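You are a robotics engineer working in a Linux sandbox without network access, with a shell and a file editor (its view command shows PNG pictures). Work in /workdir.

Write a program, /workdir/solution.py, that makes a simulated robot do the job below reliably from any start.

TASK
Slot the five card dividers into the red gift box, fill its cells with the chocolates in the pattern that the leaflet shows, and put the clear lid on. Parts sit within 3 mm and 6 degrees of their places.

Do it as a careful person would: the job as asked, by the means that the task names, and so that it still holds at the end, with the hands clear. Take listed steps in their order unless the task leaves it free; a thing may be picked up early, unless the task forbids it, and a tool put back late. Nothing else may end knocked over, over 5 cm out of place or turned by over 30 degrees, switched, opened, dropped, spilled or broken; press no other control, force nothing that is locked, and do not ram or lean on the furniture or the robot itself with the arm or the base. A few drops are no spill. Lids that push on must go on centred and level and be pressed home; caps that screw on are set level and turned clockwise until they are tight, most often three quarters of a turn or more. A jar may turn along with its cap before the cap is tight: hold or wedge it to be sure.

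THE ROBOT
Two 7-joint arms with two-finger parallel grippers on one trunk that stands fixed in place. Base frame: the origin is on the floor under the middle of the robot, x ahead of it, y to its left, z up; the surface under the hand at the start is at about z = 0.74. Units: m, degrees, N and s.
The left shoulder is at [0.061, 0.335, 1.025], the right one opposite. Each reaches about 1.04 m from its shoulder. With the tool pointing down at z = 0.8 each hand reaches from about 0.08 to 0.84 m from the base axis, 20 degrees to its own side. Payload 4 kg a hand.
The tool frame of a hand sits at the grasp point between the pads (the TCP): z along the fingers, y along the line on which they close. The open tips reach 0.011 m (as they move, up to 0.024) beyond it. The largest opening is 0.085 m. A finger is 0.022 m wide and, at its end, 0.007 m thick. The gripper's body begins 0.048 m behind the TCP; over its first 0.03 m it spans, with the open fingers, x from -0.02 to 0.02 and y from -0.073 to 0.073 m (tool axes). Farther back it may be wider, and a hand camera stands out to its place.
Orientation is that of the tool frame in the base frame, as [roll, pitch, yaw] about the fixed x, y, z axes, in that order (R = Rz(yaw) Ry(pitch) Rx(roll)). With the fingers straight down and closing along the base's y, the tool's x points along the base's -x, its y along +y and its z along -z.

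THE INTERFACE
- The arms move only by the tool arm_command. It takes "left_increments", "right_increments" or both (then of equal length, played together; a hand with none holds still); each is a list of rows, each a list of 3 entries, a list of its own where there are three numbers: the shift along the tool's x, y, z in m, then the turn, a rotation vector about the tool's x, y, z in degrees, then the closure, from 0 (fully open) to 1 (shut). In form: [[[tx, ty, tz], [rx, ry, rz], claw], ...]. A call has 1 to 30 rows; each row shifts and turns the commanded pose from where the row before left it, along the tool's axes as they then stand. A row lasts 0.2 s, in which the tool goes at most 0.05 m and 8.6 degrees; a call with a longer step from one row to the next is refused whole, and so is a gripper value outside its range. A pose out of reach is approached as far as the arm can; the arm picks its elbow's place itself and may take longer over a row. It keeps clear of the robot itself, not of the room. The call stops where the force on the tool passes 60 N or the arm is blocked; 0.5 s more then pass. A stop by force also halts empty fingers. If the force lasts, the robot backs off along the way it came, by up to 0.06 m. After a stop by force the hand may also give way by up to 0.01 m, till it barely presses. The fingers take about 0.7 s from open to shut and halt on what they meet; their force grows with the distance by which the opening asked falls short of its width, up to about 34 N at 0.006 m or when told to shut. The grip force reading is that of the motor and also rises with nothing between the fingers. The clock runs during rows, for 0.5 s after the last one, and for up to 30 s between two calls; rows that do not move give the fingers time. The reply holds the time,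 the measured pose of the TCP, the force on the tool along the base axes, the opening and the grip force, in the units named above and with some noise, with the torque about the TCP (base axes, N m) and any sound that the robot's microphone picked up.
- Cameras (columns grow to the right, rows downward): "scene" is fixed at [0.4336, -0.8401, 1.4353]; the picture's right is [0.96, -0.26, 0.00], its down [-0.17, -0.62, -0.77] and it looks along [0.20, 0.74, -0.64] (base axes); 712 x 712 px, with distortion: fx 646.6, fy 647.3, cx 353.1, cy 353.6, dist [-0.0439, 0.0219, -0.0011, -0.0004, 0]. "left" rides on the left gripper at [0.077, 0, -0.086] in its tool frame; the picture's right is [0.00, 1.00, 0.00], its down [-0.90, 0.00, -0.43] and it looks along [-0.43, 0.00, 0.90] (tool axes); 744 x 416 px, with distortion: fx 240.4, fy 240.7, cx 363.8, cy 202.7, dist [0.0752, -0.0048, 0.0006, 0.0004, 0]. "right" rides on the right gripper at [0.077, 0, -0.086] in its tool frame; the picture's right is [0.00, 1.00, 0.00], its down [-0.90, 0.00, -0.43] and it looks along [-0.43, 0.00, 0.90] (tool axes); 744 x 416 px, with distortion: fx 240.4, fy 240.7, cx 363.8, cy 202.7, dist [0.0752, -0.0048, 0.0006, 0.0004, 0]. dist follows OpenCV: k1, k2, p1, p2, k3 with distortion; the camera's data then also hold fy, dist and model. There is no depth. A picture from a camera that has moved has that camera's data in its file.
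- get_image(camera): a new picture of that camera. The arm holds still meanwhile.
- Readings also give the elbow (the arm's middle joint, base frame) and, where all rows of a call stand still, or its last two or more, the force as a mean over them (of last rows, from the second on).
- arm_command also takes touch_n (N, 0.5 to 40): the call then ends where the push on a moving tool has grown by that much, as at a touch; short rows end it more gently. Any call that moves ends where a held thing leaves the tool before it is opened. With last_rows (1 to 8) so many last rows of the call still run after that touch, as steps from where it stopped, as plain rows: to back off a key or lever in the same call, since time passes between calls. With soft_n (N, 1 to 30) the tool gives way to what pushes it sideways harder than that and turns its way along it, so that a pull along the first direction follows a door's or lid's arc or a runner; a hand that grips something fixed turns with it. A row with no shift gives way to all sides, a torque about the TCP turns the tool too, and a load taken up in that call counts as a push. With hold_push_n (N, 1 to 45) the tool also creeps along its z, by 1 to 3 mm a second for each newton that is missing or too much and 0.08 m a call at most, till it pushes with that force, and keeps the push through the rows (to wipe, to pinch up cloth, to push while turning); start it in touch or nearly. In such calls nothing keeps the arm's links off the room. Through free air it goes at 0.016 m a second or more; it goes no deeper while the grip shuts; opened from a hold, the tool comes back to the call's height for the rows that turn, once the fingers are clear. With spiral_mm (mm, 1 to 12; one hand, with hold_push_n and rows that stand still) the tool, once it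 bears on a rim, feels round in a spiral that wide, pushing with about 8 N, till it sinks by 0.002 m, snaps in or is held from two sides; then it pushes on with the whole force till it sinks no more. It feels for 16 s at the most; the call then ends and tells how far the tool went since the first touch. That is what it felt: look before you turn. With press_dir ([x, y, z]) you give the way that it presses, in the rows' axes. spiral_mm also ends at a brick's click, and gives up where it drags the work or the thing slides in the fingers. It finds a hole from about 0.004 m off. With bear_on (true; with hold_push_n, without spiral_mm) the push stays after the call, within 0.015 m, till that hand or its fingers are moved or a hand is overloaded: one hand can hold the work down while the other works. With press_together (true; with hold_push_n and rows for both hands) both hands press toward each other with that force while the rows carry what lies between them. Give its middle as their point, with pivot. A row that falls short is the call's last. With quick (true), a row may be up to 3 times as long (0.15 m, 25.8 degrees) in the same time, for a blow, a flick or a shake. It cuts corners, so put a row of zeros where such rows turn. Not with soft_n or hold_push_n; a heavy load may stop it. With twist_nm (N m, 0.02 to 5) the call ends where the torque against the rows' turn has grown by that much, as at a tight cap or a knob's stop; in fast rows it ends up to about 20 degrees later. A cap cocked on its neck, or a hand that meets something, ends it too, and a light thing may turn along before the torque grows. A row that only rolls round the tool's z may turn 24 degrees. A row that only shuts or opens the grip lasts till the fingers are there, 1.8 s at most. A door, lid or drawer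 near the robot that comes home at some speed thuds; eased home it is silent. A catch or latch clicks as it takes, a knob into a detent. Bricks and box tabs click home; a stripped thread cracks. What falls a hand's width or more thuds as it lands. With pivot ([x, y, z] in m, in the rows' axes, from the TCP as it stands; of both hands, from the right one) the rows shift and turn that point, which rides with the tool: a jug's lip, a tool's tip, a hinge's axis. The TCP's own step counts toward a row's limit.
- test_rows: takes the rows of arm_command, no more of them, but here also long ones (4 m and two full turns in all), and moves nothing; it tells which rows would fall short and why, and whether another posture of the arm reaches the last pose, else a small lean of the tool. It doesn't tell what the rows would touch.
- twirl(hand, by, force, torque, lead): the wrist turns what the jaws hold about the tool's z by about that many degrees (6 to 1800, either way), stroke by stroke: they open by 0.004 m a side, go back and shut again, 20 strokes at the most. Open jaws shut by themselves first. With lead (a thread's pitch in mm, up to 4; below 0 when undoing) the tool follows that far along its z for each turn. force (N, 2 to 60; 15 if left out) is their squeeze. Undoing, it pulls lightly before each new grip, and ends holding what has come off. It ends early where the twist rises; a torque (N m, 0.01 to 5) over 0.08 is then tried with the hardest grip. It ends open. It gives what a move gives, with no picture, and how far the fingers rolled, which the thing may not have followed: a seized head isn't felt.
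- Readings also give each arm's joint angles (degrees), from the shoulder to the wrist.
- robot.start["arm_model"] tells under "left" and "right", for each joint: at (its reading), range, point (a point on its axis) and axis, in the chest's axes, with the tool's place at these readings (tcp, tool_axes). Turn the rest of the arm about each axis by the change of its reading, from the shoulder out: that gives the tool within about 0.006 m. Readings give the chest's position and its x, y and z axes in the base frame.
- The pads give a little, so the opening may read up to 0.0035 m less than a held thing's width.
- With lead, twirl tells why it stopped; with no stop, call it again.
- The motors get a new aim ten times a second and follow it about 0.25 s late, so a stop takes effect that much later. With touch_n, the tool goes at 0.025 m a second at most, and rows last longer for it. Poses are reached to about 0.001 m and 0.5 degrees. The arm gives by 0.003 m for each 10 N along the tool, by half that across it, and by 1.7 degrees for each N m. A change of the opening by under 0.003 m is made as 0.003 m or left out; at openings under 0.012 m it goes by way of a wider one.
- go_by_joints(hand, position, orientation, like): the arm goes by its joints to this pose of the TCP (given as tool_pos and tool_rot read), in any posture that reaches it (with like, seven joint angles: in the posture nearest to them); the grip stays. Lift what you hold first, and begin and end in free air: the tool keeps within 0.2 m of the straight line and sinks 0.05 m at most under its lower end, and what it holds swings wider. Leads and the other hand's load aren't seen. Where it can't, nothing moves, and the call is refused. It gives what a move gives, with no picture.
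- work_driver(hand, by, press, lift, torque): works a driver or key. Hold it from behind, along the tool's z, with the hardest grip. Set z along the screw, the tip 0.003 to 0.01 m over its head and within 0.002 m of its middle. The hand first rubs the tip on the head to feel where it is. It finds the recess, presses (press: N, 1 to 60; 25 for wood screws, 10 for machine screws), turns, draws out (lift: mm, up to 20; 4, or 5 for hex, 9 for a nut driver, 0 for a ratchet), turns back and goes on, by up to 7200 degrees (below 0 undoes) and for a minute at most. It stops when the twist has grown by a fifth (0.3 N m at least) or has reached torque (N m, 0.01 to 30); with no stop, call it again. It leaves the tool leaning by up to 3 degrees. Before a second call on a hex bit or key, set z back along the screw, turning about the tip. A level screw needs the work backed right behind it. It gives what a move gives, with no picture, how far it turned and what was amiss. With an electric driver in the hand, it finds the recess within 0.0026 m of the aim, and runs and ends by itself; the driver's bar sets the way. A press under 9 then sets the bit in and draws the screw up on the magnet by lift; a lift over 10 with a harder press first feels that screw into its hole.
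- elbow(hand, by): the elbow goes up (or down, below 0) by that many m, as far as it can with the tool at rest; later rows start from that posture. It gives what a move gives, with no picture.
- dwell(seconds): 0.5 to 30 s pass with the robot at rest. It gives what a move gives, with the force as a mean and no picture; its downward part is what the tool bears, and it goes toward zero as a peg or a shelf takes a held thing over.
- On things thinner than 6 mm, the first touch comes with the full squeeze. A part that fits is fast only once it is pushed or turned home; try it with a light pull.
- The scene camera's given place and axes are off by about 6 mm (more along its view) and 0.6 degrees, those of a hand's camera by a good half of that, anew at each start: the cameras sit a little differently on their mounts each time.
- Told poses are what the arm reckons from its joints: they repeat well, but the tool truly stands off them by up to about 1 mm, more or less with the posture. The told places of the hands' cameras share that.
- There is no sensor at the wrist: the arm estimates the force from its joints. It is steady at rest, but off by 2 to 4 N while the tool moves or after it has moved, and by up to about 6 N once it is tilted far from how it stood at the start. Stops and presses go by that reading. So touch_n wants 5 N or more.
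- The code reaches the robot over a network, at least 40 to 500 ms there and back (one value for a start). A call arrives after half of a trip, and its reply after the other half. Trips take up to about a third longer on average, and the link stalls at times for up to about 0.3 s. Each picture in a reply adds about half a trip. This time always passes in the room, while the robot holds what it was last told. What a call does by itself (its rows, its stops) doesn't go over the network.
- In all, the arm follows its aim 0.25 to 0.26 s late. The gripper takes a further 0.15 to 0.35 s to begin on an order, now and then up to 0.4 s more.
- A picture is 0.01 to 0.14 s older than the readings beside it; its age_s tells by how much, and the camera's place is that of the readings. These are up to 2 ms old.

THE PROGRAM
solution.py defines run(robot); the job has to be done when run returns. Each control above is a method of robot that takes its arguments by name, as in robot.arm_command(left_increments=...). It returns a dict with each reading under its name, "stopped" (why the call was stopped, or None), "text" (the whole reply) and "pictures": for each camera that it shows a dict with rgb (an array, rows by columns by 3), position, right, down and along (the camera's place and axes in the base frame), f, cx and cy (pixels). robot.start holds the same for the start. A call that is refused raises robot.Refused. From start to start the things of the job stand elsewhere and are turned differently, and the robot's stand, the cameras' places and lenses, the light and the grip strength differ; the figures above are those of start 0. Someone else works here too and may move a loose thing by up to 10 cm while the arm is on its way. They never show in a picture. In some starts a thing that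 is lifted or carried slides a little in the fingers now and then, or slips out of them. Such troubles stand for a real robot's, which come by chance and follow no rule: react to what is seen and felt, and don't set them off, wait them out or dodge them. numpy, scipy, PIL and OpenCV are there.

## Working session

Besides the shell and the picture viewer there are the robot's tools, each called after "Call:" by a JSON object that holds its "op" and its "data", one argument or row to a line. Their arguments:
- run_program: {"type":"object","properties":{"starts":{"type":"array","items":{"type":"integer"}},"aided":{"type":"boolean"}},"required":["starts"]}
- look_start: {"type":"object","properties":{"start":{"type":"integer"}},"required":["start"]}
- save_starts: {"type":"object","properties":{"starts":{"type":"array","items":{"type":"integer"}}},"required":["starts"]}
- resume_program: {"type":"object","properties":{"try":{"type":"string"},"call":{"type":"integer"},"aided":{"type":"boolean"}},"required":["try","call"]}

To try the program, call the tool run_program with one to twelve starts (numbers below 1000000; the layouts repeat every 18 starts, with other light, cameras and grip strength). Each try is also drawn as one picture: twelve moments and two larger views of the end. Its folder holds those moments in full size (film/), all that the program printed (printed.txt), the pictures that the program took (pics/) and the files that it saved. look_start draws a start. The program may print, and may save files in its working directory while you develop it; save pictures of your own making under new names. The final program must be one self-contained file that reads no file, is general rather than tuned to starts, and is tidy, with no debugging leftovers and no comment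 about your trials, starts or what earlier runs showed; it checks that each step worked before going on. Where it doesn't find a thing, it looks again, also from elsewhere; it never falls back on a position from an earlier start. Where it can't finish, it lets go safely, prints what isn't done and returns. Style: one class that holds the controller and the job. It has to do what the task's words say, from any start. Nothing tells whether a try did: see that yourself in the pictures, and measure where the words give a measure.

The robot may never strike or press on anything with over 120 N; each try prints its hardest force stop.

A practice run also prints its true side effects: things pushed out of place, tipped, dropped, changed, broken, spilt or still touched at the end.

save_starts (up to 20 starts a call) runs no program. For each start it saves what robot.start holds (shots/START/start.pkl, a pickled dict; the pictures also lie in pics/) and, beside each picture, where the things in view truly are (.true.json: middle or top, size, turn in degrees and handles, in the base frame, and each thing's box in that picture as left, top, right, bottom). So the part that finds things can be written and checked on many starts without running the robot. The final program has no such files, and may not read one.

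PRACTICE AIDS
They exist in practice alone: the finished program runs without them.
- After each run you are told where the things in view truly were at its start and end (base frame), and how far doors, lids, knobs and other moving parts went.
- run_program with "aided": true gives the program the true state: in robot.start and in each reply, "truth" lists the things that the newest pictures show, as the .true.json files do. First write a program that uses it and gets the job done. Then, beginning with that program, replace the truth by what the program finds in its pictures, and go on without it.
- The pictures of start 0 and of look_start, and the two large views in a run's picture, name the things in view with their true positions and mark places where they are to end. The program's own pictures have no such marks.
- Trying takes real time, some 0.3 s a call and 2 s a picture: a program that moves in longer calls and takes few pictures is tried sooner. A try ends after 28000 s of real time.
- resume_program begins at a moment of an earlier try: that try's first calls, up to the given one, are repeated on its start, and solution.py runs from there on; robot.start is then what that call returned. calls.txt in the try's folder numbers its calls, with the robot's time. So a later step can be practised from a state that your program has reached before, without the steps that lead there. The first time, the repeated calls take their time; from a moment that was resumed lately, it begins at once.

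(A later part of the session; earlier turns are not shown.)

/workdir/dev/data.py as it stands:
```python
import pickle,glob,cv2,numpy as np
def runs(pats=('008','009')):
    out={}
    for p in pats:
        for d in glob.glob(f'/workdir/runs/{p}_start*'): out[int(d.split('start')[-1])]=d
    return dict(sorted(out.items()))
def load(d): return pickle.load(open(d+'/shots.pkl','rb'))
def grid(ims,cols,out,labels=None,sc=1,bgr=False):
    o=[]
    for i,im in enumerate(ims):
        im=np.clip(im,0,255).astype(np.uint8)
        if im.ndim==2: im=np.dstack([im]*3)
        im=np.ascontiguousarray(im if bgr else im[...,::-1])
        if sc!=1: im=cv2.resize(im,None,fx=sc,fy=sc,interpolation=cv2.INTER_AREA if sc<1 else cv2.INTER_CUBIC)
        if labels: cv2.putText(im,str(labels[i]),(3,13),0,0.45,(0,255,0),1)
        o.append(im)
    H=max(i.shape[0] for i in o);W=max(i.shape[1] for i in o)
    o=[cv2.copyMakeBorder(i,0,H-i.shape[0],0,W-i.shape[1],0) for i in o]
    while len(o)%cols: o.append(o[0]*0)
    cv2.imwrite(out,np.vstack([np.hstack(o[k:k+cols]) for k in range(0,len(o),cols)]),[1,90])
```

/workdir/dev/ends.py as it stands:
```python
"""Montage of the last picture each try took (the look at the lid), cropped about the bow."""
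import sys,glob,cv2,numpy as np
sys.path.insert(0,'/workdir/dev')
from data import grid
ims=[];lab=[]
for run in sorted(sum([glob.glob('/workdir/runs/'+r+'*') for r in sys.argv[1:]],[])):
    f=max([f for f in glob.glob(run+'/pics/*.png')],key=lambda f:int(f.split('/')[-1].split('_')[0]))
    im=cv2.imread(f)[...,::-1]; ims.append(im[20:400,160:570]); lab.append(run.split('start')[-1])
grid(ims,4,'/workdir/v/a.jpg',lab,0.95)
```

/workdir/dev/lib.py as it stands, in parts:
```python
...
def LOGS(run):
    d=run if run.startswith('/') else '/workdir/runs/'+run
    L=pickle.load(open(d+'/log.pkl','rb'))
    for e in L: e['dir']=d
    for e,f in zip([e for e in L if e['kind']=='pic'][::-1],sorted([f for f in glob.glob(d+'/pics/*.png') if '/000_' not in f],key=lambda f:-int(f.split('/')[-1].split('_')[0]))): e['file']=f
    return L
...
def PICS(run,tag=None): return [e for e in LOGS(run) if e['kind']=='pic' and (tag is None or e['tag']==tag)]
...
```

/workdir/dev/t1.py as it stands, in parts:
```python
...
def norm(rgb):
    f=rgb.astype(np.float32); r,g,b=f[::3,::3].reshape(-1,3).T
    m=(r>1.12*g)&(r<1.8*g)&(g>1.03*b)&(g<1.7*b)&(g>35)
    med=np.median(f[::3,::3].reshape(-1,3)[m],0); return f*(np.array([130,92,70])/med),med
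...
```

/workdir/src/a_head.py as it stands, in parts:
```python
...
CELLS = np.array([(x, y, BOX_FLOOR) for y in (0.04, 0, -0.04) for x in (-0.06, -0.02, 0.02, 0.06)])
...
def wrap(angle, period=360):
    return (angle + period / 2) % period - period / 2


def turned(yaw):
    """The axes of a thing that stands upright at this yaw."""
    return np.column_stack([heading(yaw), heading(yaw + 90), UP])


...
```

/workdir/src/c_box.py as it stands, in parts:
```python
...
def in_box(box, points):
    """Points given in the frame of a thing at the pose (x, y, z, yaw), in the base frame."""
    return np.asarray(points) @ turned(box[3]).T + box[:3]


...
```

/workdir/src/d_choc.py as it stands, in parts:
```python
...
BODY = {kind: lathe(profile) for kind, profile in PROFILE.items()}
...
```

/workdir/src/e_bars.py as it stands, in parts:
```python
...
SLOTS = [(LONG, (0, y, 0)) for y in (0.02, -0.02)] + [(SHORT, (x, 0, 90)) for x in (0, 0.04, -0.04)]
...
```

Call:
{"op": "run_program", "data": {
  "starts": [5100,5101,5102,5103,5104,5105,5106,5107,5108,5109,5110,5111]
}}

```text
start 5100: the program ran to its end; ended at 893 s after 645 calls; force stops 0; side effects: none; picture: runs/048_start5100/film.png
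truly, at the start (base frame, m): red gift box middle [0.448, 0.066, 0.751], turned -178.0 degrees; long card divider middle [0.59, 0.315, 0.756], turned -120.0 degrees; long card divider middle [0.535, 0.347, 0.756], turned -120.0 degrees; short card divider middle [0.479, 0.379, 0.756], turned -120.0 degrees; short card divider middle [0.507, 0.363, 0.756], turned -120.0 degrees; short card divider middle [0.563, 0.331, 0.756], turned -120.0 degrees; dark chocolate middle [0.686, 0.187, 0.752], turned -87.0 degrees; dark chocolate middle [0.759, -0.351, 0.752], turned 132.0 degrees; dark chocolate middle [0.817, -0.174, 0.752], turned 141.0 degrees; dark chocolate middle [0.819, -0.058, 0.752], turned 78.0 degrees; raspberry chocolate middle [0.837, -0.003, 0.751], turned 91.0 degrees; raspberry chocolate middle [0.758, -0.01, 0.751], turned 159.0 degrees; raspberry chocolate middle [0.504, -0.275, 0.751], turned 91.0 degrees; raspberry chocolate middle [0.501, -0.209, 0.751], turned 6.0 degrees; white truffle middle [0.739, 0.093, 0.752], turned -13.0 degrees; white truffle middle [0.706, -0.082, 0.764], turned -141.0 degrees
truly, at the end (base frame, m): red gift box middle [0.448, 0.066, 0.751], turned -178.0 degrees; long card divider middle [0.447, 0.086, 0.752], turned -178.0 degrees; long card divider middle [0.449, 0.046, 0.752], turned -178.0 degrees; short card divider middle [0.489, 0.067, 0.752], turned -86.0 degrees; short card divider middle [0.408, 0.064, 0.752], turned -87.0 degrees; short card divider middle [0.448, 0.066, 0.752], turned -86.0 degrees; dark chocolate middle [0.388, 0.104, 0.756], turned 110.0 degrees; dark chocolate middle [0.508, 0.029, 0.756], turned 124.0 degrees; dark chocolate middle [0.468, 0.067, 0.756], turned 64.0 degrees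; raspberry chocolate middle [0.47, 0.028, 0.755], turned 48.0 degrees; raspberry chocolate middle [0.508, 0.067, 0.755], turned -179.0 degrees; raspberry chocolate middle [0.389, 0.065, 0.755], turned 49.0 degrees; raspberry chocolate middle [0.427, 0.104, 0.755], turned 1.0 degrees; white truffle middle [0.43, 0.026, 0.756], turned 13.0 degrees; white truffle middle [0.468, 0.107, 0.756], turned -151.0 degrees; gold praline middle [0.39, 0.024, 0.756], turned 177.0 degrees

start 5101: the program ran to its end; ended at 865 s after 559 calls; force stops 0; side effects: none; picture: runs/048_start5101/film.png
truly, at the start (base frame, m): red gift box middle [0.593, 0.019, 0.751], turned 169.0 degrees; long card divider middle [0.706, 0.334, 0.756], turned -77.0 degrees; long card divider middle [0.644, 0.319, 0.756], turned -77.0 degrees; short card divider middle [0.581, 0.305, 0.756], turned -77.0 degrees; short card divider middle [0.613, 0.312, 0.756], turned -77.0 degrees; short card divider middle [0.675, 0.326, 0.756], turned -77.0 degrees; dark chocolate middle [0.765, -0.11, 0.752], turned -2.0 degrees; dark chocolate middle [0.497, -0.161, 0.752], turned -6.0 degrees; dark chocolate middle [0.605, 0.154, 0.752], turned -12.0 degrees; dark chocolate middle [0.664, -0.155, 0.764], turned -179.0 degrees; raspberry chocolate middle [0.464, -0.286, 0.751], turned 114.0 degrees; raspberry chocolate middle [0.561, -0.242, 0.763], turned -83.0 degrees; raspberry chocolate middle [0.76, -0.299, 0.751], turned 166.0 degrees; raspberry chocolate middle [0.511, -0.375, 0.751], turned -58.0 degrees; white truffle middle [0.668, -0.325, 0.764], turned 167.0 degrees; white truffle middle [0.752, -0.163, 0.752], turned 105.0 degrees
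truly, at the end (base frame, m): red gift box middle [0.594, 0.019, 0.751], turned 168.0 degrees; long card divider middle [0.598, 0.039, 0.752], turned -12.0 degrees; long card divider middle [0.59, -0.001, 0.752], turned -12.0 degrees; short card divider middle [0.594, 0.019, 0.752], turned -102.0 degrees; short card divider middle [0.554, 0.027, 0.752], turned -101.0 degrees; short card divider middle [0.634, 0.011, 0.752], turned -102.0 degrees; dark chocolate middle [0.574, 0.022, 0.756], turned 0.0 degrees; dark chocolate middle [0.645, -0.033, 0.756], turned -65.0 degrees; dark chocolate middle [0.615, 0.013, 0.756], turned 18.0 degrees; dark chocolate middle [0.543, 0.07, 0.756], turned -176.0 degrees; raspberry chocolate middle [0.652, 0.006, 0.755], turned 114.0 degrees; raspberry chocolate middle [0.605, -0.025, 0.755], turned -77.0 degrees; raspberry chocolate middle [0.583, 0.063, 0.755], turned -169.0 degrees; raspberry chocolate middle [0.534, 0.031, 0.755], turned -57.0 degrees; white truffle middle [0.623, 0.054, 0.756], turned 166.0 degrees; white truffle middle [0.567, -0.016, 0.756], turned 109.0 degrees

start 5102: the program ran to its end; ended at 795 s after 632 calls; force stops 0; side effects: none; picture: runs/048_start5102/film.png
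truly, at the start (base frame, m): red gift box middle [0.596, -0.077, 0.751], turned -86.0 degrees; long card divider middle [0.699, 0.245, 0.756], turned -66.0 degrees; long card divider middle [0.64, 0.219, 0.756], turned -66.0 degrees; short card divider middle [0.582, 0.193, 0.756], turned -66.0 degrees; short card divider middle [0.611, 0.206, 0.756], turned -66.0 degrees; short card divider middle [0.67, 0.232, 0.756], turned -66.0 degrees; dark chocolate middle [0.506, -0.391, 0.757], turned -149.0 degrees; dark chocolate middle [0.736, -0.42, 0.752], turned -72.0 degrees; dark chocolate middle [0.472, -0.124, 0.752], turned 51.0 degrees; dark chocolate middle [0.445, -0.39, 0.752], turned 104.0 degrees; raspberry chocolate middle [0.757, -0.357, 0.751], turned 10.0 degrees; raspberry chocolate middle [0.568, -0.466, 0.751], turned -83.0 degrees; raspberry chocolate middle [0.485, -0.212, 0.751], turned -159.0 degrees; raspberry chocolate middle [0.763, -0.119, 0.751], turned -141.0 degrees; white truffle middle [0.496, -0.442, 0.752], turned -64.0 degrees; white truffle middle [0.676, -0.283, 0.764], turned -37.0 degrees
truly, at the end (base frame, m): red gift box middle [0.597, -0.076, 0.751], turned -86.0 degrees; long card divider middle [0.618, -0.075, 0.752], turned -86.0 degrees; long card divider middle [0.577, -0.077, 0.752], turned -86.0 degrees; short card divider middle [0.597, -0.076, 0.752], turned 3.0 degrees; short card divider middle [0.594, -0.036, 0.752], turned 3.0 degrees; short card divider middle [0.6, -0.116, 0.752], turned 3.0 degrees; dark chocolate middle [0.596, -0.056, 0.756], turned 166.0 degrees; dark chocolate middle [0.633, -0.014, 0.756], turned -43.0 degrees; dark chocolate middle [0.561, -0.139, 0.756], turned 67.0 degrees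; dark chocolate middle [0.598, -0.097, 0.756], turned 98.0 degrees; raspberry chocolate middle [0.594, -0.017, 0.755], turned 1.0 degrees; raspberry chocolate middle [0.601, -0.136, 0.755], turned -121.0 degrees; raspberry chocolate middle [0.636, -0.054, 0.755], turned 171.0 degrees; raspberry chocolate middle [0.557, -0.099, 0.755], turned -133.0 degrees; white truffle middle [0.639, -0.092, 0.756], turned -58.0 degrees; white truffle middle [0.555, -0.06, 0.756], turned -36.0 degrees

start 5103: the program ran to its end; ended at 716 s after 525 calls; force stops 0; side effects: none; picture: runs/048_start5103/film.png
truly, at the start (base frame, m): red gift box middle [0.576, 0.035, 0.751], turned -21.0 degrees; long card divider middle [0.711, 0.265, 0.756], turned -67.0 degrees; long card divider middle [0.652, 0.24, 0.756], turned -67.0 degrees; short card divider middle [0.593, 0.215, 0.756], turned -67.0 degrees; short card divider middle [0.623, 0.227, 0.756], turned -67.0 degrees; short card divider middle [0.681, 0.252, 0.756], turned -67.0 degrees; dark chocolate middle [0.518, -0.419, 0.752], turned -149.0 degrees; dark chocolate middle [0.752, -0.419, 0.752], turned 128.0 degrees; dark chocolate middle [0.793, -0.348, 0.752], turned -137.0 degrees; dark chocolate middle [0.727, -0.191, 0.764], turned 69.0 degrees; raspberry chocolate middle [0.605, -0.286, 0.763], turned -90.0 degrees; raspberry chocolate middle [0.489, -0.217, 0.751], turned 166.0 degrees; raspberry chocolate middle [0.632, -0.13, 0.751], turned -44.0 degrees; raspberry chocolate middle [0.543, -0.17, 0.751], turned -56.0 degrees; white truffle middle [0.693, -0.134, 0.752], turned -12.0 degrees; white truffle middle [0.541, -0.218, 0.752], turned 104.0 degrees
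truly, at the end (base frame, m): red gift box middle [0.578, 0.035, 0.751], turned -21.0 degrees; long card divider middle [0.585, 0.054, 0.752], turned -21.0 degrees; long card divider middle [0.57, 0.016, 0.752], turned -21.0 degrees; short card divider middle [0.54, 0.049, 0.752], turned -111.0 degrees; short card divider middle [0.615, 0.02, 0.752], turned -110.0 degrees; dark chocolate middle [0.619, -0.024, 0.756], turned -170.0 degrees; dark chocolate middle [0.558, 0.041, 0.756], turned 157.0 degrees; dark chocolate middle [0.596, 0.028, 0.756], turned -138.0 degrees; dark chocolate middle [0.536, 0.093, 0.756], turned 67.0 degrees; raspberry chocolate middle [0.521, 0.056, 0.755], turned -79.0 degrees; raspberry chocolate middle [0.572, 0.078, 0.755], turned 169.0 degrees; raspberry chocolate middle [0.581, -0.009, 0.755], turned -27.0 degrees; raspberry chocolate middle [0.634, 0.014, 0.755], turned -59.0 degrees; white truffle middle [0.545, 0.005, 0.756], turned 6.0 degrees; white truffle middle [0.611, 0.064, 0.756], turned 62.0 degrees; gold praline middle [0.646, 0.05, 0.756], turned -50.0 degrees

start 5104: the program ran to its end; ended at 855 s after 558 calls; force stops 0; side effects: none; picture: runs/048_start5104/film.png
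truly, at the start (base frame, m): red gift box middle [0.613, 0.144, 0.751], turned 113.0 degrees; long card divider middle [0.703, 0.35, 0.756], turned -116.0 degrees; long card divider middle [0.646, 0.379, 0.756], turned -116.0 degrees; short card divider middle [0.588, 0.407, 0.756], turned -116.0 degrees; short card divider middle [0.617, 0.393, 0.756], turned -116.0 degrees; short card divider middle [0.674, 0.364, 0.756], turned -116.0 degrees; dark chocolate middle [0.482, -0.043, 0.752], turned -64.0 degrees; dark chocolate middle [0.547, -0.177, 0.764], turned 70.0 degrees; dark chocolate middle [0.545, -0.298, 0.752], turned 95.0 degrees; dark chocolate middle [0.442, -0.171, 0.752], turned 21.0 degrees; raspberry chocolate middle [0.688, -0.324, 0.751], turned 29.0 degrees; raspberry chocolate middle [0.453, -0.229, 0.751], turned 50.0 degrees; raspberry chocolate middle [0.451, 0.083, 0.751], turned 72.0 degrees; raspberry chocolate middle [0.63, -0.134, 0.763], turned 47.0 degrees; white truffle middle [0.758, -0.207, 0.752], turned -175.0 degrees; white truffle middle [0.661, -0.224, 0.764], turned 143.0 degrees
truly, at the end (base frame, m): red gift box middle [0.613, 0.144, 0.751], turned 113.0 degrees; long card divider middle [0.632, 0.153, 0.752], turned -67.0 degrees; long card divider middle [0.595, 0.136, 0.752], turned -67.0 degrees; short card divider middle [0.598, 0.181, 0.752], turned -156.0 degrees; short card divider middle [0.63, 0.107, 0.752], turned -156.0 degrees; dark chocolate middle [0.605, 0.162, 0.756], turned -68.0 degrees; dark chocolate middle [0.626, 0.214, 0.756], turned 23.0 degrees; dark chocolate middle [0.621, 0.125, 0.756], turned 83.0 degrees; dark chocolate middle [0.601, 0.074, 0.756], turned 24.0 degrees; raspberry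 chocolate middle [0.642, 0.18, 0.755], turned -52.0 degrees; raspberry chocolate middle [0.589, 0.2, 0.755], turned 54.0 degrees; raspberry chocolate middle [0.584, 0.11, 0.755], turned 87.0 degrees; raspberry chocolate middle [0.637, 0.089, 0.755], turned 48.0 degrees; white truffle middle [0.569, 0.147, 0.756], turned 165.0 degrees; white truffle middle [0.658, 0.143, 0.756], turned 179.0 degrees; gold praline middle [0.553, 0.184, 0.756], turned -122.0 degrees

start 5105: the program ran to its end; ended at 1003 s after 625 calls; force stops 0; side effects: none; picture: runs/048_start5105/film.png
truly, at the start (base frame, m): red gift box middle [0.595, 0.063, 0.751], turned 21.0 degrees; long card divider middle [0.718, 0.292, 0.756], turned -95.0 degrees; long card divider middle [0.655, 0.298, 0.756], turned -95.0 degrees; short card divider middle [0.591, 0.304, 0.756], turned -95.0 degrees; short card divider middle [0.623, 0.301, 0.756], turned -95.0 degrees; short card divider middle [0.686, 0.295, 0.756], turned -95.0 degrees; dark chocolate middle [0.491, -0.232, 0.752], turned 71.0 degrees; dark chocolate middle [0.437, 0.03, 0.752], turned -158.0 degrees; dark chocolate middle [0.615, -0.323, 0.764], turned -116.0 degrees; dark chocolate middle [0.447, -0.136, 0.752], turned -27.0 degrees; raspberry chocolate middle [0.544, -0.087, 0.756], turned 166.0 degrees; raspberry chocolate middle [0.656, -0.417, 0.751], turned 176.0 degrees; raspberry chocolate middle [0.757, -0.243, 0.751], turned -78.0 degrees; raspberry chocolate middle [0.583, -0.409, 0.751], turned -27.0 degrees; white truffle middle [0.665, -0.068, 0.752], turned -166.0 degrees; white truffle middle [0.493, -0.3, 0.752], turned -8.0 degrees
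truly, at the end (base frame, m): red gift box middle [0.595, 0.062, 0.751], turned 21.0 degrees; long card divider middle [0.603, 0.044, 0.752], turned -159.0 degrees; long card divider middle [0.588, 0.081, 0.752], turned -159.0 degrees; short card divider middle [0.633, 0.077, 0.752], turned -69.0 degrees; short card divider middle [0.557, 0.048, 0.752], turned -69.0 degrees; dark chocolate middle [0.525, 0.08, 0.756], turned 68.0 degrees; dark chocolate middle [0.614, 0.069, 0.756], turned -157.0 degrees; dark chocolate middle [0.577, 0.056, 0.756], turned -123.0 degrees; dark chocolate middle [0.666, 0.047, 0.756], turned -107.0 degrees; raspberry chocolate middle [0.564, 0.092, 0.755], turned -128.0 degrees; raspberry chocolate middle [0.652, 0.084, 0.755], turned -130.0 degrees; raspberry chocolate middle [0.539, 0.042, 0.755], turned -81.0 degrees; raspberry chocolate middle [0.628, 0.033, 0.755], turned -65.0 degrees; white truffle middle [0.599, 0.106, 0.756], turned 177.0 degrees; white truffle middle [0.591, 0.02, 0.756], turned -52.0 degrees; gold praline middle [0.637, 0.122, 0.756], turned 42.0 degrees

start 5106: the program ran to its end; ended at 1125 s after 809 calls; force stops 0; side effects: none; picture: runs/048_start5106/film.png
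truly, at the start (base frame, m): red gift box middle [0.646, 0.077, 0.751], turned -92.0 degrees; long card divider middle [0.644, 0.278, 0.756], turned -89.0 degrees; long card divider middle [0.58, 0.277, 0.756], turned -89.0 degrees; short card divider middle [0.516, 0.276, 0.756], turned -89.0 degrees; short card divider middle [0.548, 0.277, 0.756], turned -89.0 degrees; short card divider middle [0.612, 0.278, 0.756], turned -89.0 degrees; dark chocolate middle [0.775, -0.076, 0.757], turned -31.0 degrees; dark chocolate middle [0.811, -0.022, 0.752], turned -135.0 degrees; dark chocolate middle [0.668, -0.07, 0.764], turned -109.0 degrees; dark chocolate middle [0.513, 0.104, 0.752], turned -22.0 degrees; raspberry chocolate middle [0.747, -0.257, 0.763], turned -142.0 degrees; raspberry chocolate middle [0.513, -0.022, 0.751], turned -40.0 degrees; raspberry chocolate middle [0.674, -0.323, 0.751], turned -33.0 degrees; raspberry chocolate middle [0.756, -0.344, 0.751], turned -104.0 degrees; white truffle middle [0.588, -0.243, 0.764], turned -116.0 degrees; white truffle middle [0.577, -0.16, 0.764], turned 162.0 degrees
truly, at the end (base frame, m): red gift box middle [0.646, 0.076, 0.751], turned -92.0 degrees; long card divider middle [0.667, 0.075, 0.752], turned -92.0 degrees; long card divider middle [0.626, 0.077, 0.752], turned -92.0 degrees; short card divider middle [0.645, 0.036, 0.752], turned -2.0 degrees; short card divider middle [0.648, 0.117, 0.752], turned -2.0 degrees; short card divider middle [0.646, 0.076, 0.752], turned -2.0 degrees; dark chocolate middle [0.646, 0.095, 0.756], turned -3.0 degrees; dark chocolate middle [0.604, 0.018, 0.756], turned -140.0 degrees; dark chocolate middle [0.688, 0.135, 0.756], turned -77.0 degrees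; dark chocolate middle [0.645, 0.057, 0.756], turned -50.0 degrees; raspberry chocolate middle [0.687, 0.096, 0.755], turned -75.0 degrees; raspberry chocolate middle [0.605, 0.057, 0.755], turned -31.0 degrees; raspberry chocolate middle [0.643, 0.016, 0.755], turned -68.0 degrees; raspberry chocolate middle [0.648, 0.137, 0.755], turned -142.0 degrees; white truffle middle [0.684, 0.055, 0.756], turned -116.0 degrees; white truffle middle [0.607, 0.098, 0.756], turned 166.0 degrees

start 5107: the program ran to its end; ended at 942 s after 647 calls; force stops 0; side effects: none; picture: runs/048_start5107/film.png
truly, at the start (base frame, m): red gift box middle [0.536, 0.088, 0.751], turned -109.0 degrees; long card divider middle [0.725, 0.319, 0.756], turned -73.0 degrees; long card divider middle [0.664, 0.3, 0.756], turned -73.0 degrees; short card divider middle [0.603, 0.28, 0.756], turned -73.0 degrees; short card divider middle [0.633, 0.29, 0.756], turned -73.0 degrees; short card divider middle [0.694, 0.309, 0.756], turned -73.0 degrees; dark chocolate middle [0.735, -0.093, 0.752], turned -72.0 degrees; dark chocolate middle [0.758, -0.195, 0.752], turned -122.0 degrees; dark chocolate middle [0.563, -0.141, 0.764], turned 79.0 degrees; dark chocolate middle [0.731, -0.249, 0.752], turned 38.0 degrees; raspberry chocolate middle [0.503, -0.212, 0.751], turned -97.0 degrees; raspberry chocolate middle [0.464, -0.067, 0.751], turned 176.0 degrees; raspberry chocolate middle [0.569, -0.06, 0.751], turned 140.0 degrees; raspberry chocolate middle [0.644, -0.293, 0.763], turned -118.0 degrees; white truffle middle [0.57, -0.382, 0.752], turned -153.0 degrees; white truffle middle [0.459, -0.283, 0.752], turned -60.0 degrees
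truly, at the end (base frame, m): red gift box middle [0.537, 0.088, 0.751], turned -109.0 degrees; long card divider middle [0.556, 0.081, 0.752], turned -109.0 degrees; long card divider middle [0.518, 0.094, 0.752], turned -109.0 degrees; short card divider middle [0.551, 0.126, 0.752], turned -19.0 degrees; short card divider middle [0.524, 0.049, 0.752], turned -19.0 degrees; dark chocolate middle [0.543, 0.106, 0.756], turned -51.0 degrees; dark chocolate middle [0.531, 0.068, 0.756], turned -81.0 degrees; dark chocolate middle [0.595, 0.13, 0.756], turned 101.0 degrees; dark chocolate middle [0.48, 0.043, 0.756], turned 68.0 degrees; raspberry chocolate middle [0.518, 0.031, 0.755], turned -75.0 degrees; raspberry chocolate middle [0.581, 0.093, 0.755], turned 169.0 degrees; raspberry chocolate middle [0.557, 0.144, 0.755], turned 129.0 degrees; raspberry chocolate middle [0.492, 0.082, 0.755], turned -121.0 degrees; white truffle middle [0.568, 0.057, 0.756], turned -171.0 degrees; white truffle middle [0.507, 0.12, 0.756], turned -64.0 degrees; gold praline middle [0.519, 0.158, 0.756], turned -114.0 degrees

start 5108: the program ran to its end; ended at 1091 s after 790 calls; force stops 0; side effects: none; picture: runs/048_start5108/film.png
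truly, at the start (base frame, m): red gift box middle [0.435, 0.194, 0.751], turned 109.0 degrees; long card divider middle [0.732, 0.301, 0.756], turned -74.0 degrees; long card divider middle [0.671, 0.284, 0.756], turned -74.0 degrees; short card divider middle [0.609, 0.266, 0.756], turned -74.0 degrees; short card divider middle [0.64, 0.275, 0.756], turned -74.0 degrees; short card divider middle [0.702, 0.292, 0.756], turned -74.0 degrees; dark chocolate middle [0.488, -0.195, 0.752], turned -128.0 degrees; dark chocolate middle [0.729, -0.191, 0.752], turned 91.0 degrees; dark chocolate middle [0.505, -0.026, 0.752], turned -37.0 degrees; dark chocolate middle [0.563, -0.376, 0.752], turned 7.0 degrees; raspberry chocolate middle [0.572, -0.018, 0.751], turned -56.0 degrees; raspberry chocolate middle [0.734, -0.359, 0.751], turned -123.0 degrees; raspberry chocolate middle [0.73, -0.093, 0.751], turned 177.0 degrees; raspberry chocolate middle [0.474, -0.321, 0.751], turned -115.0 degrees; white truffle middle [0.781, -0.31, 0.754], turned -118.0 degrees; white truffle middle [0.565, -0.262, 0.764], turned 109.0 degrees
truly, at the end (base frame, m): red gift box middle [0.435, 0.193, 0.751], turned 109.0 degrees; long card divider middle [0.455, 0.199, 0.752], turned -71.0 degrees; long card divider middle [0.417, 0.186, 0.752], turned -71.0 degrees; short card divider middle [0.436, 0.193, 0.752], turned -161.0 degrees; short card divider middle [0.423, 0.231, 0.752], turned -161.0 degrees; short card divider middle [0.449, 0.154, 0.752], turned -161.0 degrees; dark chocolate middle [0.442, 0.173, 0.756], turned -85.0 degrees; dark chocolate middle [0.454, 0.263, 0.756], turned 65.0 degrees; dark chocolate middle [0.43, 0.212, 0.756], turned -36.0 degrees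; dark chocolate middle [0.418, 0.124, 0.756], turned -30.0 degrees; raspberry chocolate middle [0.455, 0.137, 0.755], turned -81.0 degrees; raspberry chocolate middle [0.416, 0.249, 0.755], turned -125.0 degrees; raspberry chocolate middle [0.467, 0.225, 0.755], turned 151.0 degrees; raspberry chocolate middle [0.403, 0.161, 0.755], turned -110.0 degrees; white truffle middle [0.48, 0.187, 0.756], turned -161.0 degrees; white truffle middle [0.392, 0.2, 0.756], turned 105.0 degrees

start 5109: the program ran to its end; ended at 672 s after 541 calls; force stops 0; side effects: none; picture: runs/048_start5109/film.png
truly, at the start (base frame, m): red gift box middle [0.485, 0.173, 0.751], turned -1.0 degrees; long card divider middle [0.633, 0.414, 0.756], turned -59.0 degrees; long card divider middle [0.578, 0.382, 0.756], turned -59.0 degrees; short card divider middle [0.524, 0.349, 0.756], turned -59.0 degrees; short card divider middle [0.551, 0.365, 0.756], turned -59.0 degrees; short card divider middle [0.606, 0.398, 0.756], turned -59.0 degrees; dark chocolate middle [0.76, -0.105, 0.752], turned -37.0 degrees; dark chocolate middle [0.475, -0.022, 0.752], turned 177.0 degrees; dark chocolate middle [0.556, -0.012, 0.752], turned -58.0 degrees; dark chocolate middle [0.502, -0.101, 0.752], turned -175.0 degrees; raspberry chocolate middle [0.648, -0.01, 0.751], turned -14.0 degrees; raspberry chocolate middle [0.49, -0.143, 0.751], turned -171.0 degrees; raspberry chocolate middle [0.501, -0.329, 0.751], turned -22.0 degrees; raspberry chocolate middle [0.463, -0.212, 0.751], turned 136.0 degrees; white truffle middle [0.694, -0.098, 0.764], turned -23.0 degrees; white truffle middle [0.693, -0.295, 0.764], turned -139.0 degrees
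truly, at the end (base frame, m): red gift box middle [0.486, 0.174, 0.751], turned -1.0 degrees; long card divider middle [0.486, 0.154, 0.752], turned -1.0 degrees; long card divider middle [0.486, 0.195, 0.752], turned -1.0 degrees; short card divider middle [0.526, 0.174, 0.752], turned -91.0 degrees; short card divider middle [0.485, 0.175, 0.752], turned -91.0 degrees; short card divider middle [0.445, 0.176, 0.752], turned -90.0 degrees; dark chocolate middle [0.545, 0.134, 0.756], turned -43.0 degrees; dark chocolate middle [0.428, 0.216, 0.756], turned 177.0 degrees; dark chocolate middle [0.504, 0.173, 0.756], turned -44.0 degrees; dark chocolate middle [0.465, 0.176, 0.756], turned 148.0 degrees; raspberry chocolate middle [0.504, 0.135, 0.755], turned -8.0 degrees; raspberry chocolate middle [0.425, 0.177, 0.755], turned -153.0 degrees; raspberry chocolate middle [0.545, 0.174, 0.755], turned -20.0 degrees; raspberry chocolate middle [0.466, 0.216, 0.755], turned 141.0 degrees; white truffle middle [0.506, 0.214, 0.756], turned -21.0 degrees; white truffle middle [0.466, 0.135, 0.756], turned -131.0 degrees

start 5110: the program ran to its end; ended at 967 s after 595 calls; force stops 0; side effects: none; picture: runs/048_start5110/film.png
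truly, at the start (base frame, m): red gift box middle [0.552, 0.09, 0.751], turned -177.0 degrees; long card divider middle [0.591, 0.347, 0.756], turned -106.0 degrees; long card divider middle [0.529, 0.365, 0.756], turned -106.0 degrees; short card divider middle [0.468, 0.382, 0.756], turned -106.0 degrees; short card divider middle [0.498, 0.373, 0.756], turned -106.0 degrees; short card divider middle [0.56, 0.356, 0.756], turned -106.0 degrees; dark chocolate middle [0.486, 0.209, 0.752], turned 150.0 degrees; dark chocolate middle [0.747, 0.049, 0.752], turned -83.0 degrees; dark chocolate middle [0.74, -0.291, 0.752], turned -137.0 degrees; dark chocolate middle [0.535, -0.21, 0.764], turned 72.0 degrees; raspberry chocolate middle [0.768, -0.213, 0.751], turned 129.0 degrees; raspberry chocolate middle [0.568, -0.086, 0.763], turned -85.0 degrees; raspberry chocolate middle [0.678, 0.132, 0.751], turned 180.0 degrees; raspberry chocolate middle [0.477, -0.281, 0.751], turned -55.0 degrees; white truffle middle [0.598, -0.314, 0.752], turned -48.0 degrees; white truffle middle [0.577, -0.264, 0.752], turned -119.0 degrees
truly, at the end (base frame, m): red gift box middle [0.552, 0.09, 0.751], turned -177.0 degrees; long card divider middle [0.551, 0.111, 0.752], turned -177.0 degrees; long card divider middle [0.553, 0.07, 0.752], turned -177.0 degrees; short card divider middle [0.593, 0.092, 0.752], turned -87.0 degrees; short card divider middle [0.512, 0.089, 0.752], turned -87.0 degrees; short card divider middle [0.553, 0.091, 0.752], turned -87.0 degrees; dark chocolate middle [0.532, 0.091, 0.756], turned 153.0 degrees; dark chocolate middle [0.571, 0.091, 0.756], turned -59.0 degrees; dark chocolate middle [0.491, 0.129, 0.756], turned -158.0 degrees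; dark chocolate middle [0.614, 0.052, 0.756], turned 110.0 degrees; raspberry chocolate middle [0.575, 0.053, 0.755], turned 107.0 degrees; raspberry chocolate middle [0.531, 0.13, 0.755], turned -88.0 degrees; raspberry chocolate middle [0.613, 0.093, 0.755], turned -148.0 degrees; raspberry chocolate middle [0.493, 0.088, 0.755], turned -49.0 degrees; white truffle middle [0.534, 0.05, 0.756], turned -53.0 degrees; white truffle middle [0.571, 0.131, 0.756], turned -72.0 degrees

start 5111: the program ran to its end; ended at 794 s after 529 calls; force stops 0; side effects: none; picture: runs/048_start5111/film.png
truly, at the start (base frame, m): red gift box middle [0.539, 0.114, 0.751], turned 91.0 degrees; long card divider middle [0.63, 0.398, 0.756], turned -70.0 degrees; long card divider middle [0.57, 0.376, 0.756], turned -70.0 degrees; short card divider middle [0.509, 0.354, 0.756], turned -70.0 degrees; short card divider middle [0.54, 0.365, 0.756], turned -70.0 degrees; short card divider middle [0.6, 0.387, 0.756], turned -70.0 degrees; dark chocolate middle [0.475, -0.032, 0.752], turned 177.0 degrees; dark chocolate middle [0.7, -0.345, 0.752], turned -71.0 degrees; dark chocolate middle [0.56, -0.19, 0.764], turned 115.0 degrees; dark chocolate middle [0.603, -0.085, 0.764], turned 113.0 degrees; raspberry chocolate middle [0.692, -0.02, 0.751], turned -6.0 degrees; raspberry chocolate middle [0.724, -0.16, 0.756], turned -51.0 degrees; raspberry chocolate middle [0.454, -0.159, 0.751], turned 80.0 degrees; raspberry chocolate middle [0.556, -0.072, 0.763], turned 92.0 degrees; white truffle middle [0.488, -0.224, 0.752], turned -126.0 degrees; white truffle middle [0.498, -0.102, 0.752], turned -43.0 degrees
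truly, at the end (base frame, m): red gift box middle [0.538, 0.114, 0.751], turned 91.0 degrees; long card divider middle [0.558, 0.114, 0.752], turned -89.0 degrees; long card divider middle [0.518, 0.114, 0.752], turned -89.0 degrees; short card divider middle [0.537, 0.154, 0.752], turned 0.0 degrees; short card divider middle [0.538, 0.114, 0.752], turned 0.0 degrees; short card divider middle [0.539, 0.073, 0.752], turned 0.0 degrees; dark chocolate middle [0.499, 0.053, 0.756], turned 180.0 degrees; dark chocolate middle [0.538, 0.094, 0.756], turned -75.0 degrees; dark chocolate middle [0.578, 0.173, 0.756], turned 53.0 degrees; dark chocolate middle [0.538, 0.133, 0.756], turned 110.0 degrees; raspberry chocolate middle [0.577, 0.134, 0.755], turned 22.0 degrees; raspberry chocolate middle [0.537, 0.173, 0.755], turned -92.0 degrees; raspberry chocolate middle [0.499, 0.093, 0.755], turned 76.0 degrees; raspberry chocolate middle [0.54, 0.054, 0.755], turned 94.0 degrees; white truffle middle [0.497, 0.132, 0.756], turned -144.0 degrees; white truffle middle [0.579, 0.093, 0.756], turned -78.0 degrees
```

```bash
cd /workdir/dev && python rep4.py 048; cat ../runs/048*/printed.txt; cat rep4.py; python ends.py 048
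```

```text
5100 cells 12 worst 1.8 push 2 lid [0, 0, 0, 1] | 
5101 cells 12 worst 1.9 push 2 lid [0, 1, 0, 2] | 
5102 cells 12 worst 1.8 push 1 lid [-1, -1, 0, 1] | 336:G22
5103 cells 12 worst 1.6 push 1 lid [0, 1, 0, 2] | 
5104 cells 12 worst 1.6 push 2 lid [-2, 0, 0, 2] | 
5105 cells 12 worst 2.0 push 2 lid [1, 1, 0, 1] | 150:G22
5106 cells 12 worst 2.0 push 7 lid [-1, 0, 0, 3] | 474:G22
5107 cells 12 worst 1.8 push 1 lid [-2, 0, 0, 2] | 500:SLIP 639:seatli-2
5108 cells 12 worst 1.9 push 3 lid [-1, 1, 0, 2] | 373:G22 666:SLIP
5109 cells 12 worst 1.7 push 0 lid [0, 1, 0, 2] | 122:seatsh16 126:seatsh16 192:touch5
5110 cells 12 worst 2.2 push 2 lid [0, 0, 0, 2] | 324:SLIP
5111 cells 12 worst 2.1 push 0 lid [-1, 0, 0, 2] | 
"""One line a run."""
import sys,pickle,numpy as np,glob
for run in sorted(sum([glob.glob('/workdir/runs/'+r+'*') for r in sys.argv[1:]],[])):
    L=pickle.load(open(run+'/log.pkl','rb')); out=[]; final={}; rel=False; lid=None; pushes=0; no=0
    for e in L:
        if e['kind']!='note': continue
        a=e['args']; k=a[0]; n=e['n']
        if k=='STOPPED': out.append('%d:%s'%(n,'SLIP' if 'held' in a[1] else a[1][:80]))
        if k=='TEXT' and not any('TEXT' in o for o in out): out.append('%d:TEXT %s'%(n,a[1][:70]))
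        if k in('REFUSED','NOTFOUND','stray','edges','meeting'): out.append('%d:%s'%(n,k))
        if k=='FAILED': out.append('%d:FAILED %s'%(n,a[1].splitlines()[-1]))
        if k=='after':
            if a[1]=='lid': lid=a[2] is not None and np.round([*a[2][:2],a[2][3],a[4]]).astype(int).tolist()
            elif a[2] is not None and (np.abs(a[2]).max()>2.5 or a[4]>6): out.append('%d:after%s'%(n,np.round([*a[2],a[4]]).tolist()))
        if k=='pressed' and abs(a[2])>1.6: out.append('%d:pressed%.1f'%(n,a[2]))
        if k=='seat' and abs(a[2]-(0 if a[1]=='lid' else 7))>(1.5 if a[1]=='lid' else 4): out.append('%d:seat%s%.0f'%(n,a[1][:2],a[2]))
        if k=='bite' and a[2]<1: out.append('%d:miss%s'%(n,a[1][:2]))
        if k=='gripped' and not 23.5<a[1]<28.5: out.append('%d:G%.0f'%(n,a[1]))
        if k=='touch' and a[1]>4: out.append('%d:touch%.0f'%(n,a[1]))
        if k=='release': rel=True
        if k=='pushed': pushes+=1
        if k=='cell':
            ok=a[3] and a[3][0]==a[2] and a[3][1]
            if (a[3] is not None or rel) and not ok: out.append('%d:c%d%s=%s'%(n,a[1],a[2][0],a[3] and str(a[3][0])[0]+'~'*(not a[3][1])))
            if ok: final[a[1]]=np.linalg.norm(a[4])
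            rel=False
    s=' '.join(out); print(run.split('start')[-1],'cells',len(final),'worst %.1f'%max(final.values(),default=0),'push',pushes,'lid',lid,'|',s if len(s)<700 else s[:550]+' ... '+s[-120:])
```

View /workdir/v/a.jpg

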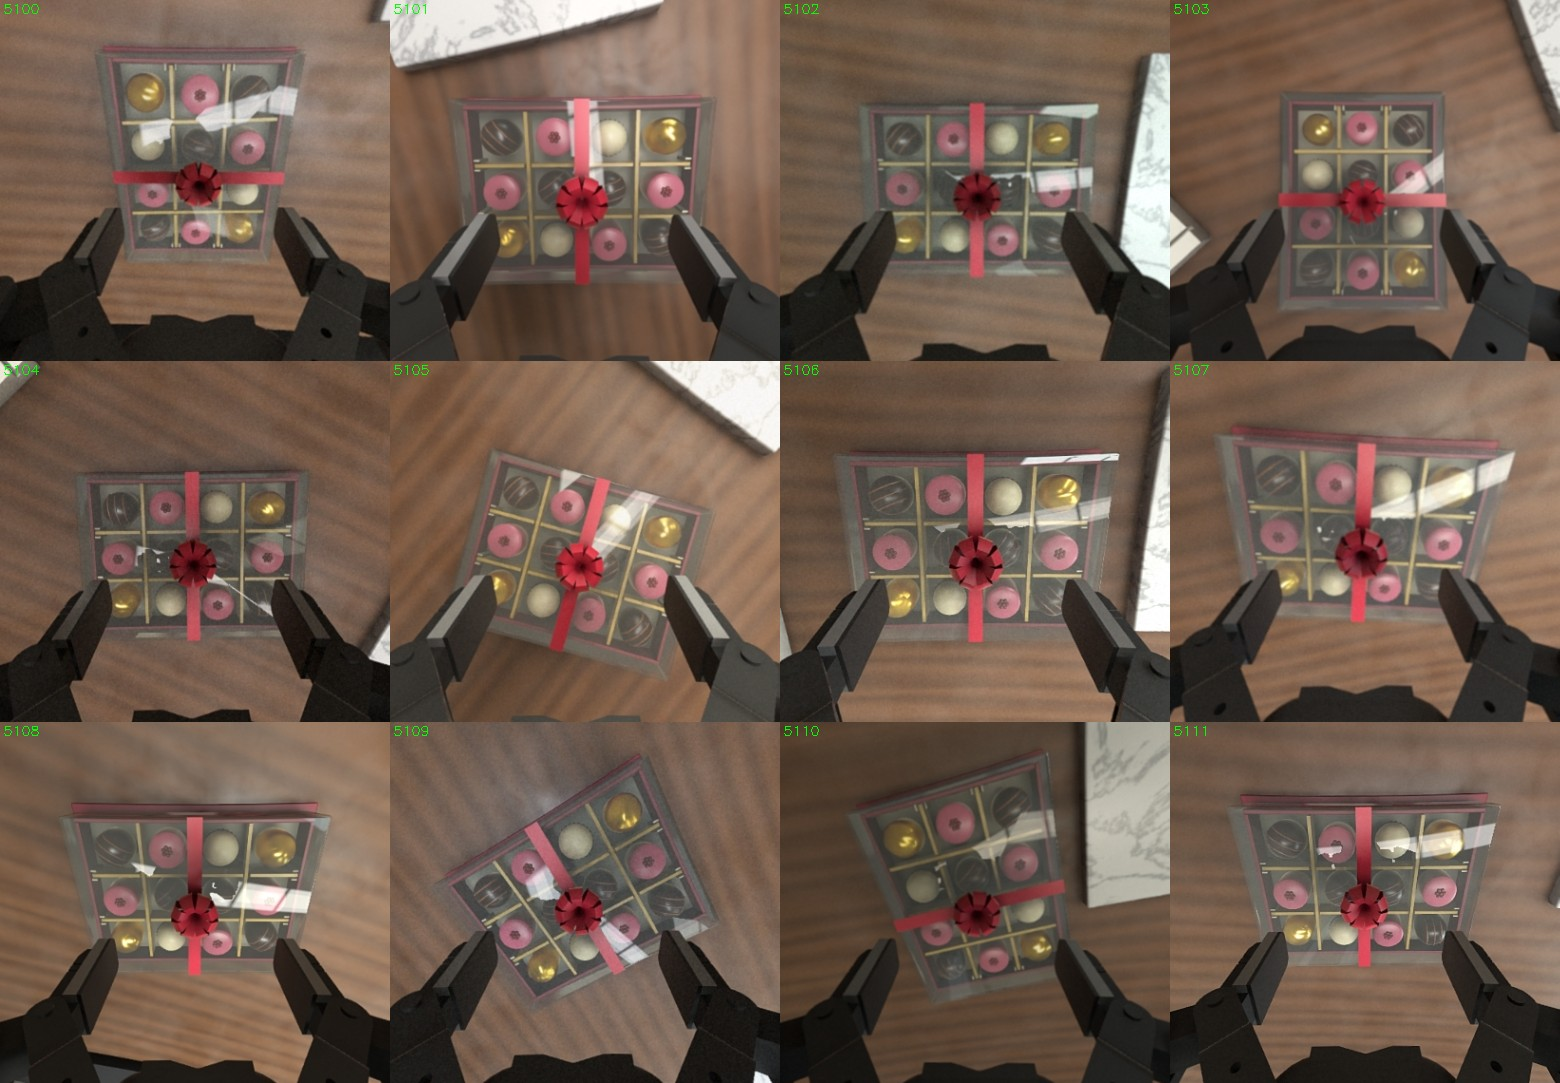

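```bash
cd /workdir/dev && python - <<'E'
from lib import *
import os
R=[]; D=[]
for run in sorted(glob.glob('/workdir/runs/0[34]*')):
    if not os.path.exists(run+'/log.pkl'): continue
    if not run[14:17] in('033','036','037','045'): continue
    L=LOGS(run); last=None; fin={}
    for e in L:
        if e['kind']=='pic': last=e
        if e['kind']=='note' and e['args'][0]=='cell' and e['args'][3] and e['args'][3][1] and last.get('truth'):
            T=last['truth']; b=[t for t in T if 'box' in t['name']]
            if not b: continue
            box=np.array([*b[0]['centre'][:2],0.74,b[0]['yaw']]); box[3]=last['box'][3]+wrap(box[3]-last['box'][3],180)
            cell=in_box(box,CELLS[e['args'][1]])
            c=[t for t in T if any(k in t['name'] for k in('chocolate','truffle','praline'))]
            if not c: continue
            t=min(c,key=lambda t:np.linalg.norm(t['centre'][:2]-cell[:2]))
            off=(np.array(t['centre'])-cell)[:2]@turned(box[3])[:2,:2]*1e3
            if np.linalg.norm(off)<10:
                R.append((e['args'][3][0],*off,*e['args'][4])); fin[e['args'][1]]=(np.linalg.norm(off),np.linalg.norm(e['args'][4]),e['args'][3][0])
    if fin: w=max(fin.values()); D.append(w[0]); print(run[14:],len(fin),np.round(w[:2],2),w[2],end=' | ')
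print(); print(b[0])
for k in BODY:
    a=np.array([r[1:] for r in R if r[0]==k]); err=np.linalg.norm(a[:,:2]-a[:,2:],axis=1); print(k,len(a),np.percentile(err,[50,90,99,100]).round(2))
print(np.sort(D).round(2))
E
```

```text
033_start120 10 [2.09 2.36] pink | 033_start121 11 [2.52 1.8 ] pink | 033_start122 11 [1.84 1.52] dark | 033_start123 10 [1.6 0.9] dark | 033_start124 10 [1.57 1.  ] pink | 033_start125 10 [1.34 1.88] white | 033_start126 10 [2.   1.06] dark | 033_start127 10 [1.92 0.5 ] dark | 033_start128 11 [2.   2.02] pink | 033_start129 10 [2.   1.77] dark | 033_start130 10 [1.62 1.41] dark | 033_start131 10 [1.99 1.5 ] dark | 037_start132 2 [1.65 1.68] dark | 037_start133 10 [2.38 1.12] dark | 037_start134 10 [1.07 1.95] pink | 037_start138 5 [2.01 2.06] dark | 037_start140 7 [2.3 1. ] dark | 037_start141 7 [1.68 1.12] dark | 045_start2010 10 [2.03 2.  ] dark | 045_start2011 10 [1.96 0.95] white | 045_start2012 10 [2.18 0.9 ] dark | 045_start2013 10 [1.98 1.77] dark | 045_start2014 10 [1.39 1.06] pink | 045_start2015 10 [1.73 1.58] pink | 045_start2016 10 [2.   0.75] dark | 045_start2017 10 [1.6  1.52] dark | 045_start2018 10 [2.24 1.68] pink | 045_start2019 10 [1.41 1.46] pink | 045_start2020 10 [1.8  2.06] white | 045_start2021 10 [2.18 1.82] pink | 
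{'name': 'red gift box', 'centre': [0.508, 0.084, 0.751], 'size': [0.181, 0.141, 0.022], 'yaw': 136.0, 'tilt': 0, 'foot_top_z': [0.74, 0.762]}
dark 243 [0.6  1.25 1.59 1.63]
gold 4 [0.94 1.25 1.33 1.34]
pink 239 [0.7  1.06 1.38 1.95]
white 116 [0.61 1.05 1.68 1.72]
[1.07 1.34 1.39 1.41 1.57 1.6  1.6  1.62 1.65 1.68 1.73 1.8  1.84 1.92 1.96 1.98 1.99 2.   2.   2.   2.   2.01 2.03 2.09 2.18 2.18 2.24 2.3  2.38 2.52]
```

```bash
cd /workdir/dev && python - <<'E'
from lib import *
import os
for run in sorted(glob.glob('/workdir/runs/045*')+glob.glob('/workdir/runs/033*')):
    P=PICS(run)[-1]; T=P['truth']; b=[t for t in T if 'box' in t['name']][0]
    box=np.array([*b['centre'][:2],0.74,b['yaw']]); box[3]=P['box'][3]+wrap(box[3]-P['box'][3],180)
    offs=[np.linalg.norm((in_box(box,CELLS)-t['centre'])[:,:2],axis=1).min()*1e3 for t in T if any(k in t['name'] for k in('chocolate','truffle','praline'))]
    tl=[t.get('tilt',0) for t in T]
    cards=[]
    for t in T:
        if 'divider' in t['name']:
            s=min(SLOTS,key=lambda s:np.linalg.norm((in_box(box,[*s[1][:2],0])-t['centre'])[:2])+(s[0].name[:4]!=t['name'][:4]))
            cards.append((np.linalg.norm((in_box(box,[*s[1][:2],0])-t['centre'])[:2])*1e3,abs(wrap(t['yaw']-box[3]-s[1][2],180))))
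    print(run[14:],len(offs),'choc %.1f'%max(offs),'tilt',max(tl),'cards',np.max(cards,0).round(1),[ (t['centre'],t['yaw']) for t in T if 'lid' in t['name']])
E
```

```text
033_start120 10 choc 2.1 tilt 2 cards [1. 1.] []
033_start121 10 choc 1.9 tilt 0 cards [1. 1.] []
033_start122 10 choc 2.1 tilt 2 cards [1.2 2. ] []
033_start123 10 choc 1.4 tilt 2 cards [1.1 1. ] []
033_start124 10 choc 1.9 tilt 0 cards [0.6 1. ] []
033_start125 10 choc 1.7 tilt 4 cards [1.2 1. ] []
033_start126 10 choc 2.0 tilt 1 cards [1.4 1. ] []
033_start127 10 choc 1.9 tilt 8 cards [0.7 0. ] []
033_start128 10 choc 2.2 tilt 2 cards [1. 0.] []
033_start129 10 choc 1.6 tilt 0 cards [0.7 0. ] []
033_start130 10 choc 1.7 tilt 0 cards [0.7 1. ] []
033_start131 10 choc 2.0 tilt 2 cards [1.4 2. ] []
045_start2010 10 choc 2.0 tilt 2 cards [1.2 1. ] []
045_start2011 10 choc 1.8 tilt 2 cards [1.2 1. ] []
045_start2012 10 choc 1.9 tilt 0 cards [1.2 1. ] []
045_start2013 10 choc 1.8 tilt 4 cards [1.1 1. ] []
045_start2014 10 choc 1.6 tilt 3 cards [1.1 2. ] []
045_start2015 10 choc 1.5 tilt 0 cards [1.1 2. ] []
045_start2016 10 choc 1.4 tilt 1 cards [1. 1.] []
045_start2017 10 choc 1.6 tilt 0 cards [1.2 0. ] []
045_start2018 10 choc 2.2 tilt 8 cards [1.4 1. ] []
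045_start2019 10 choc 1.4 tilt 1 cards [1. 2.] []
045_start2020 10 choc 2.1 tilt 4 cards [1.7 1. ] []
045_start2021 10 choc 1.9 tilt 1 cards [1.2 1. ] []
```

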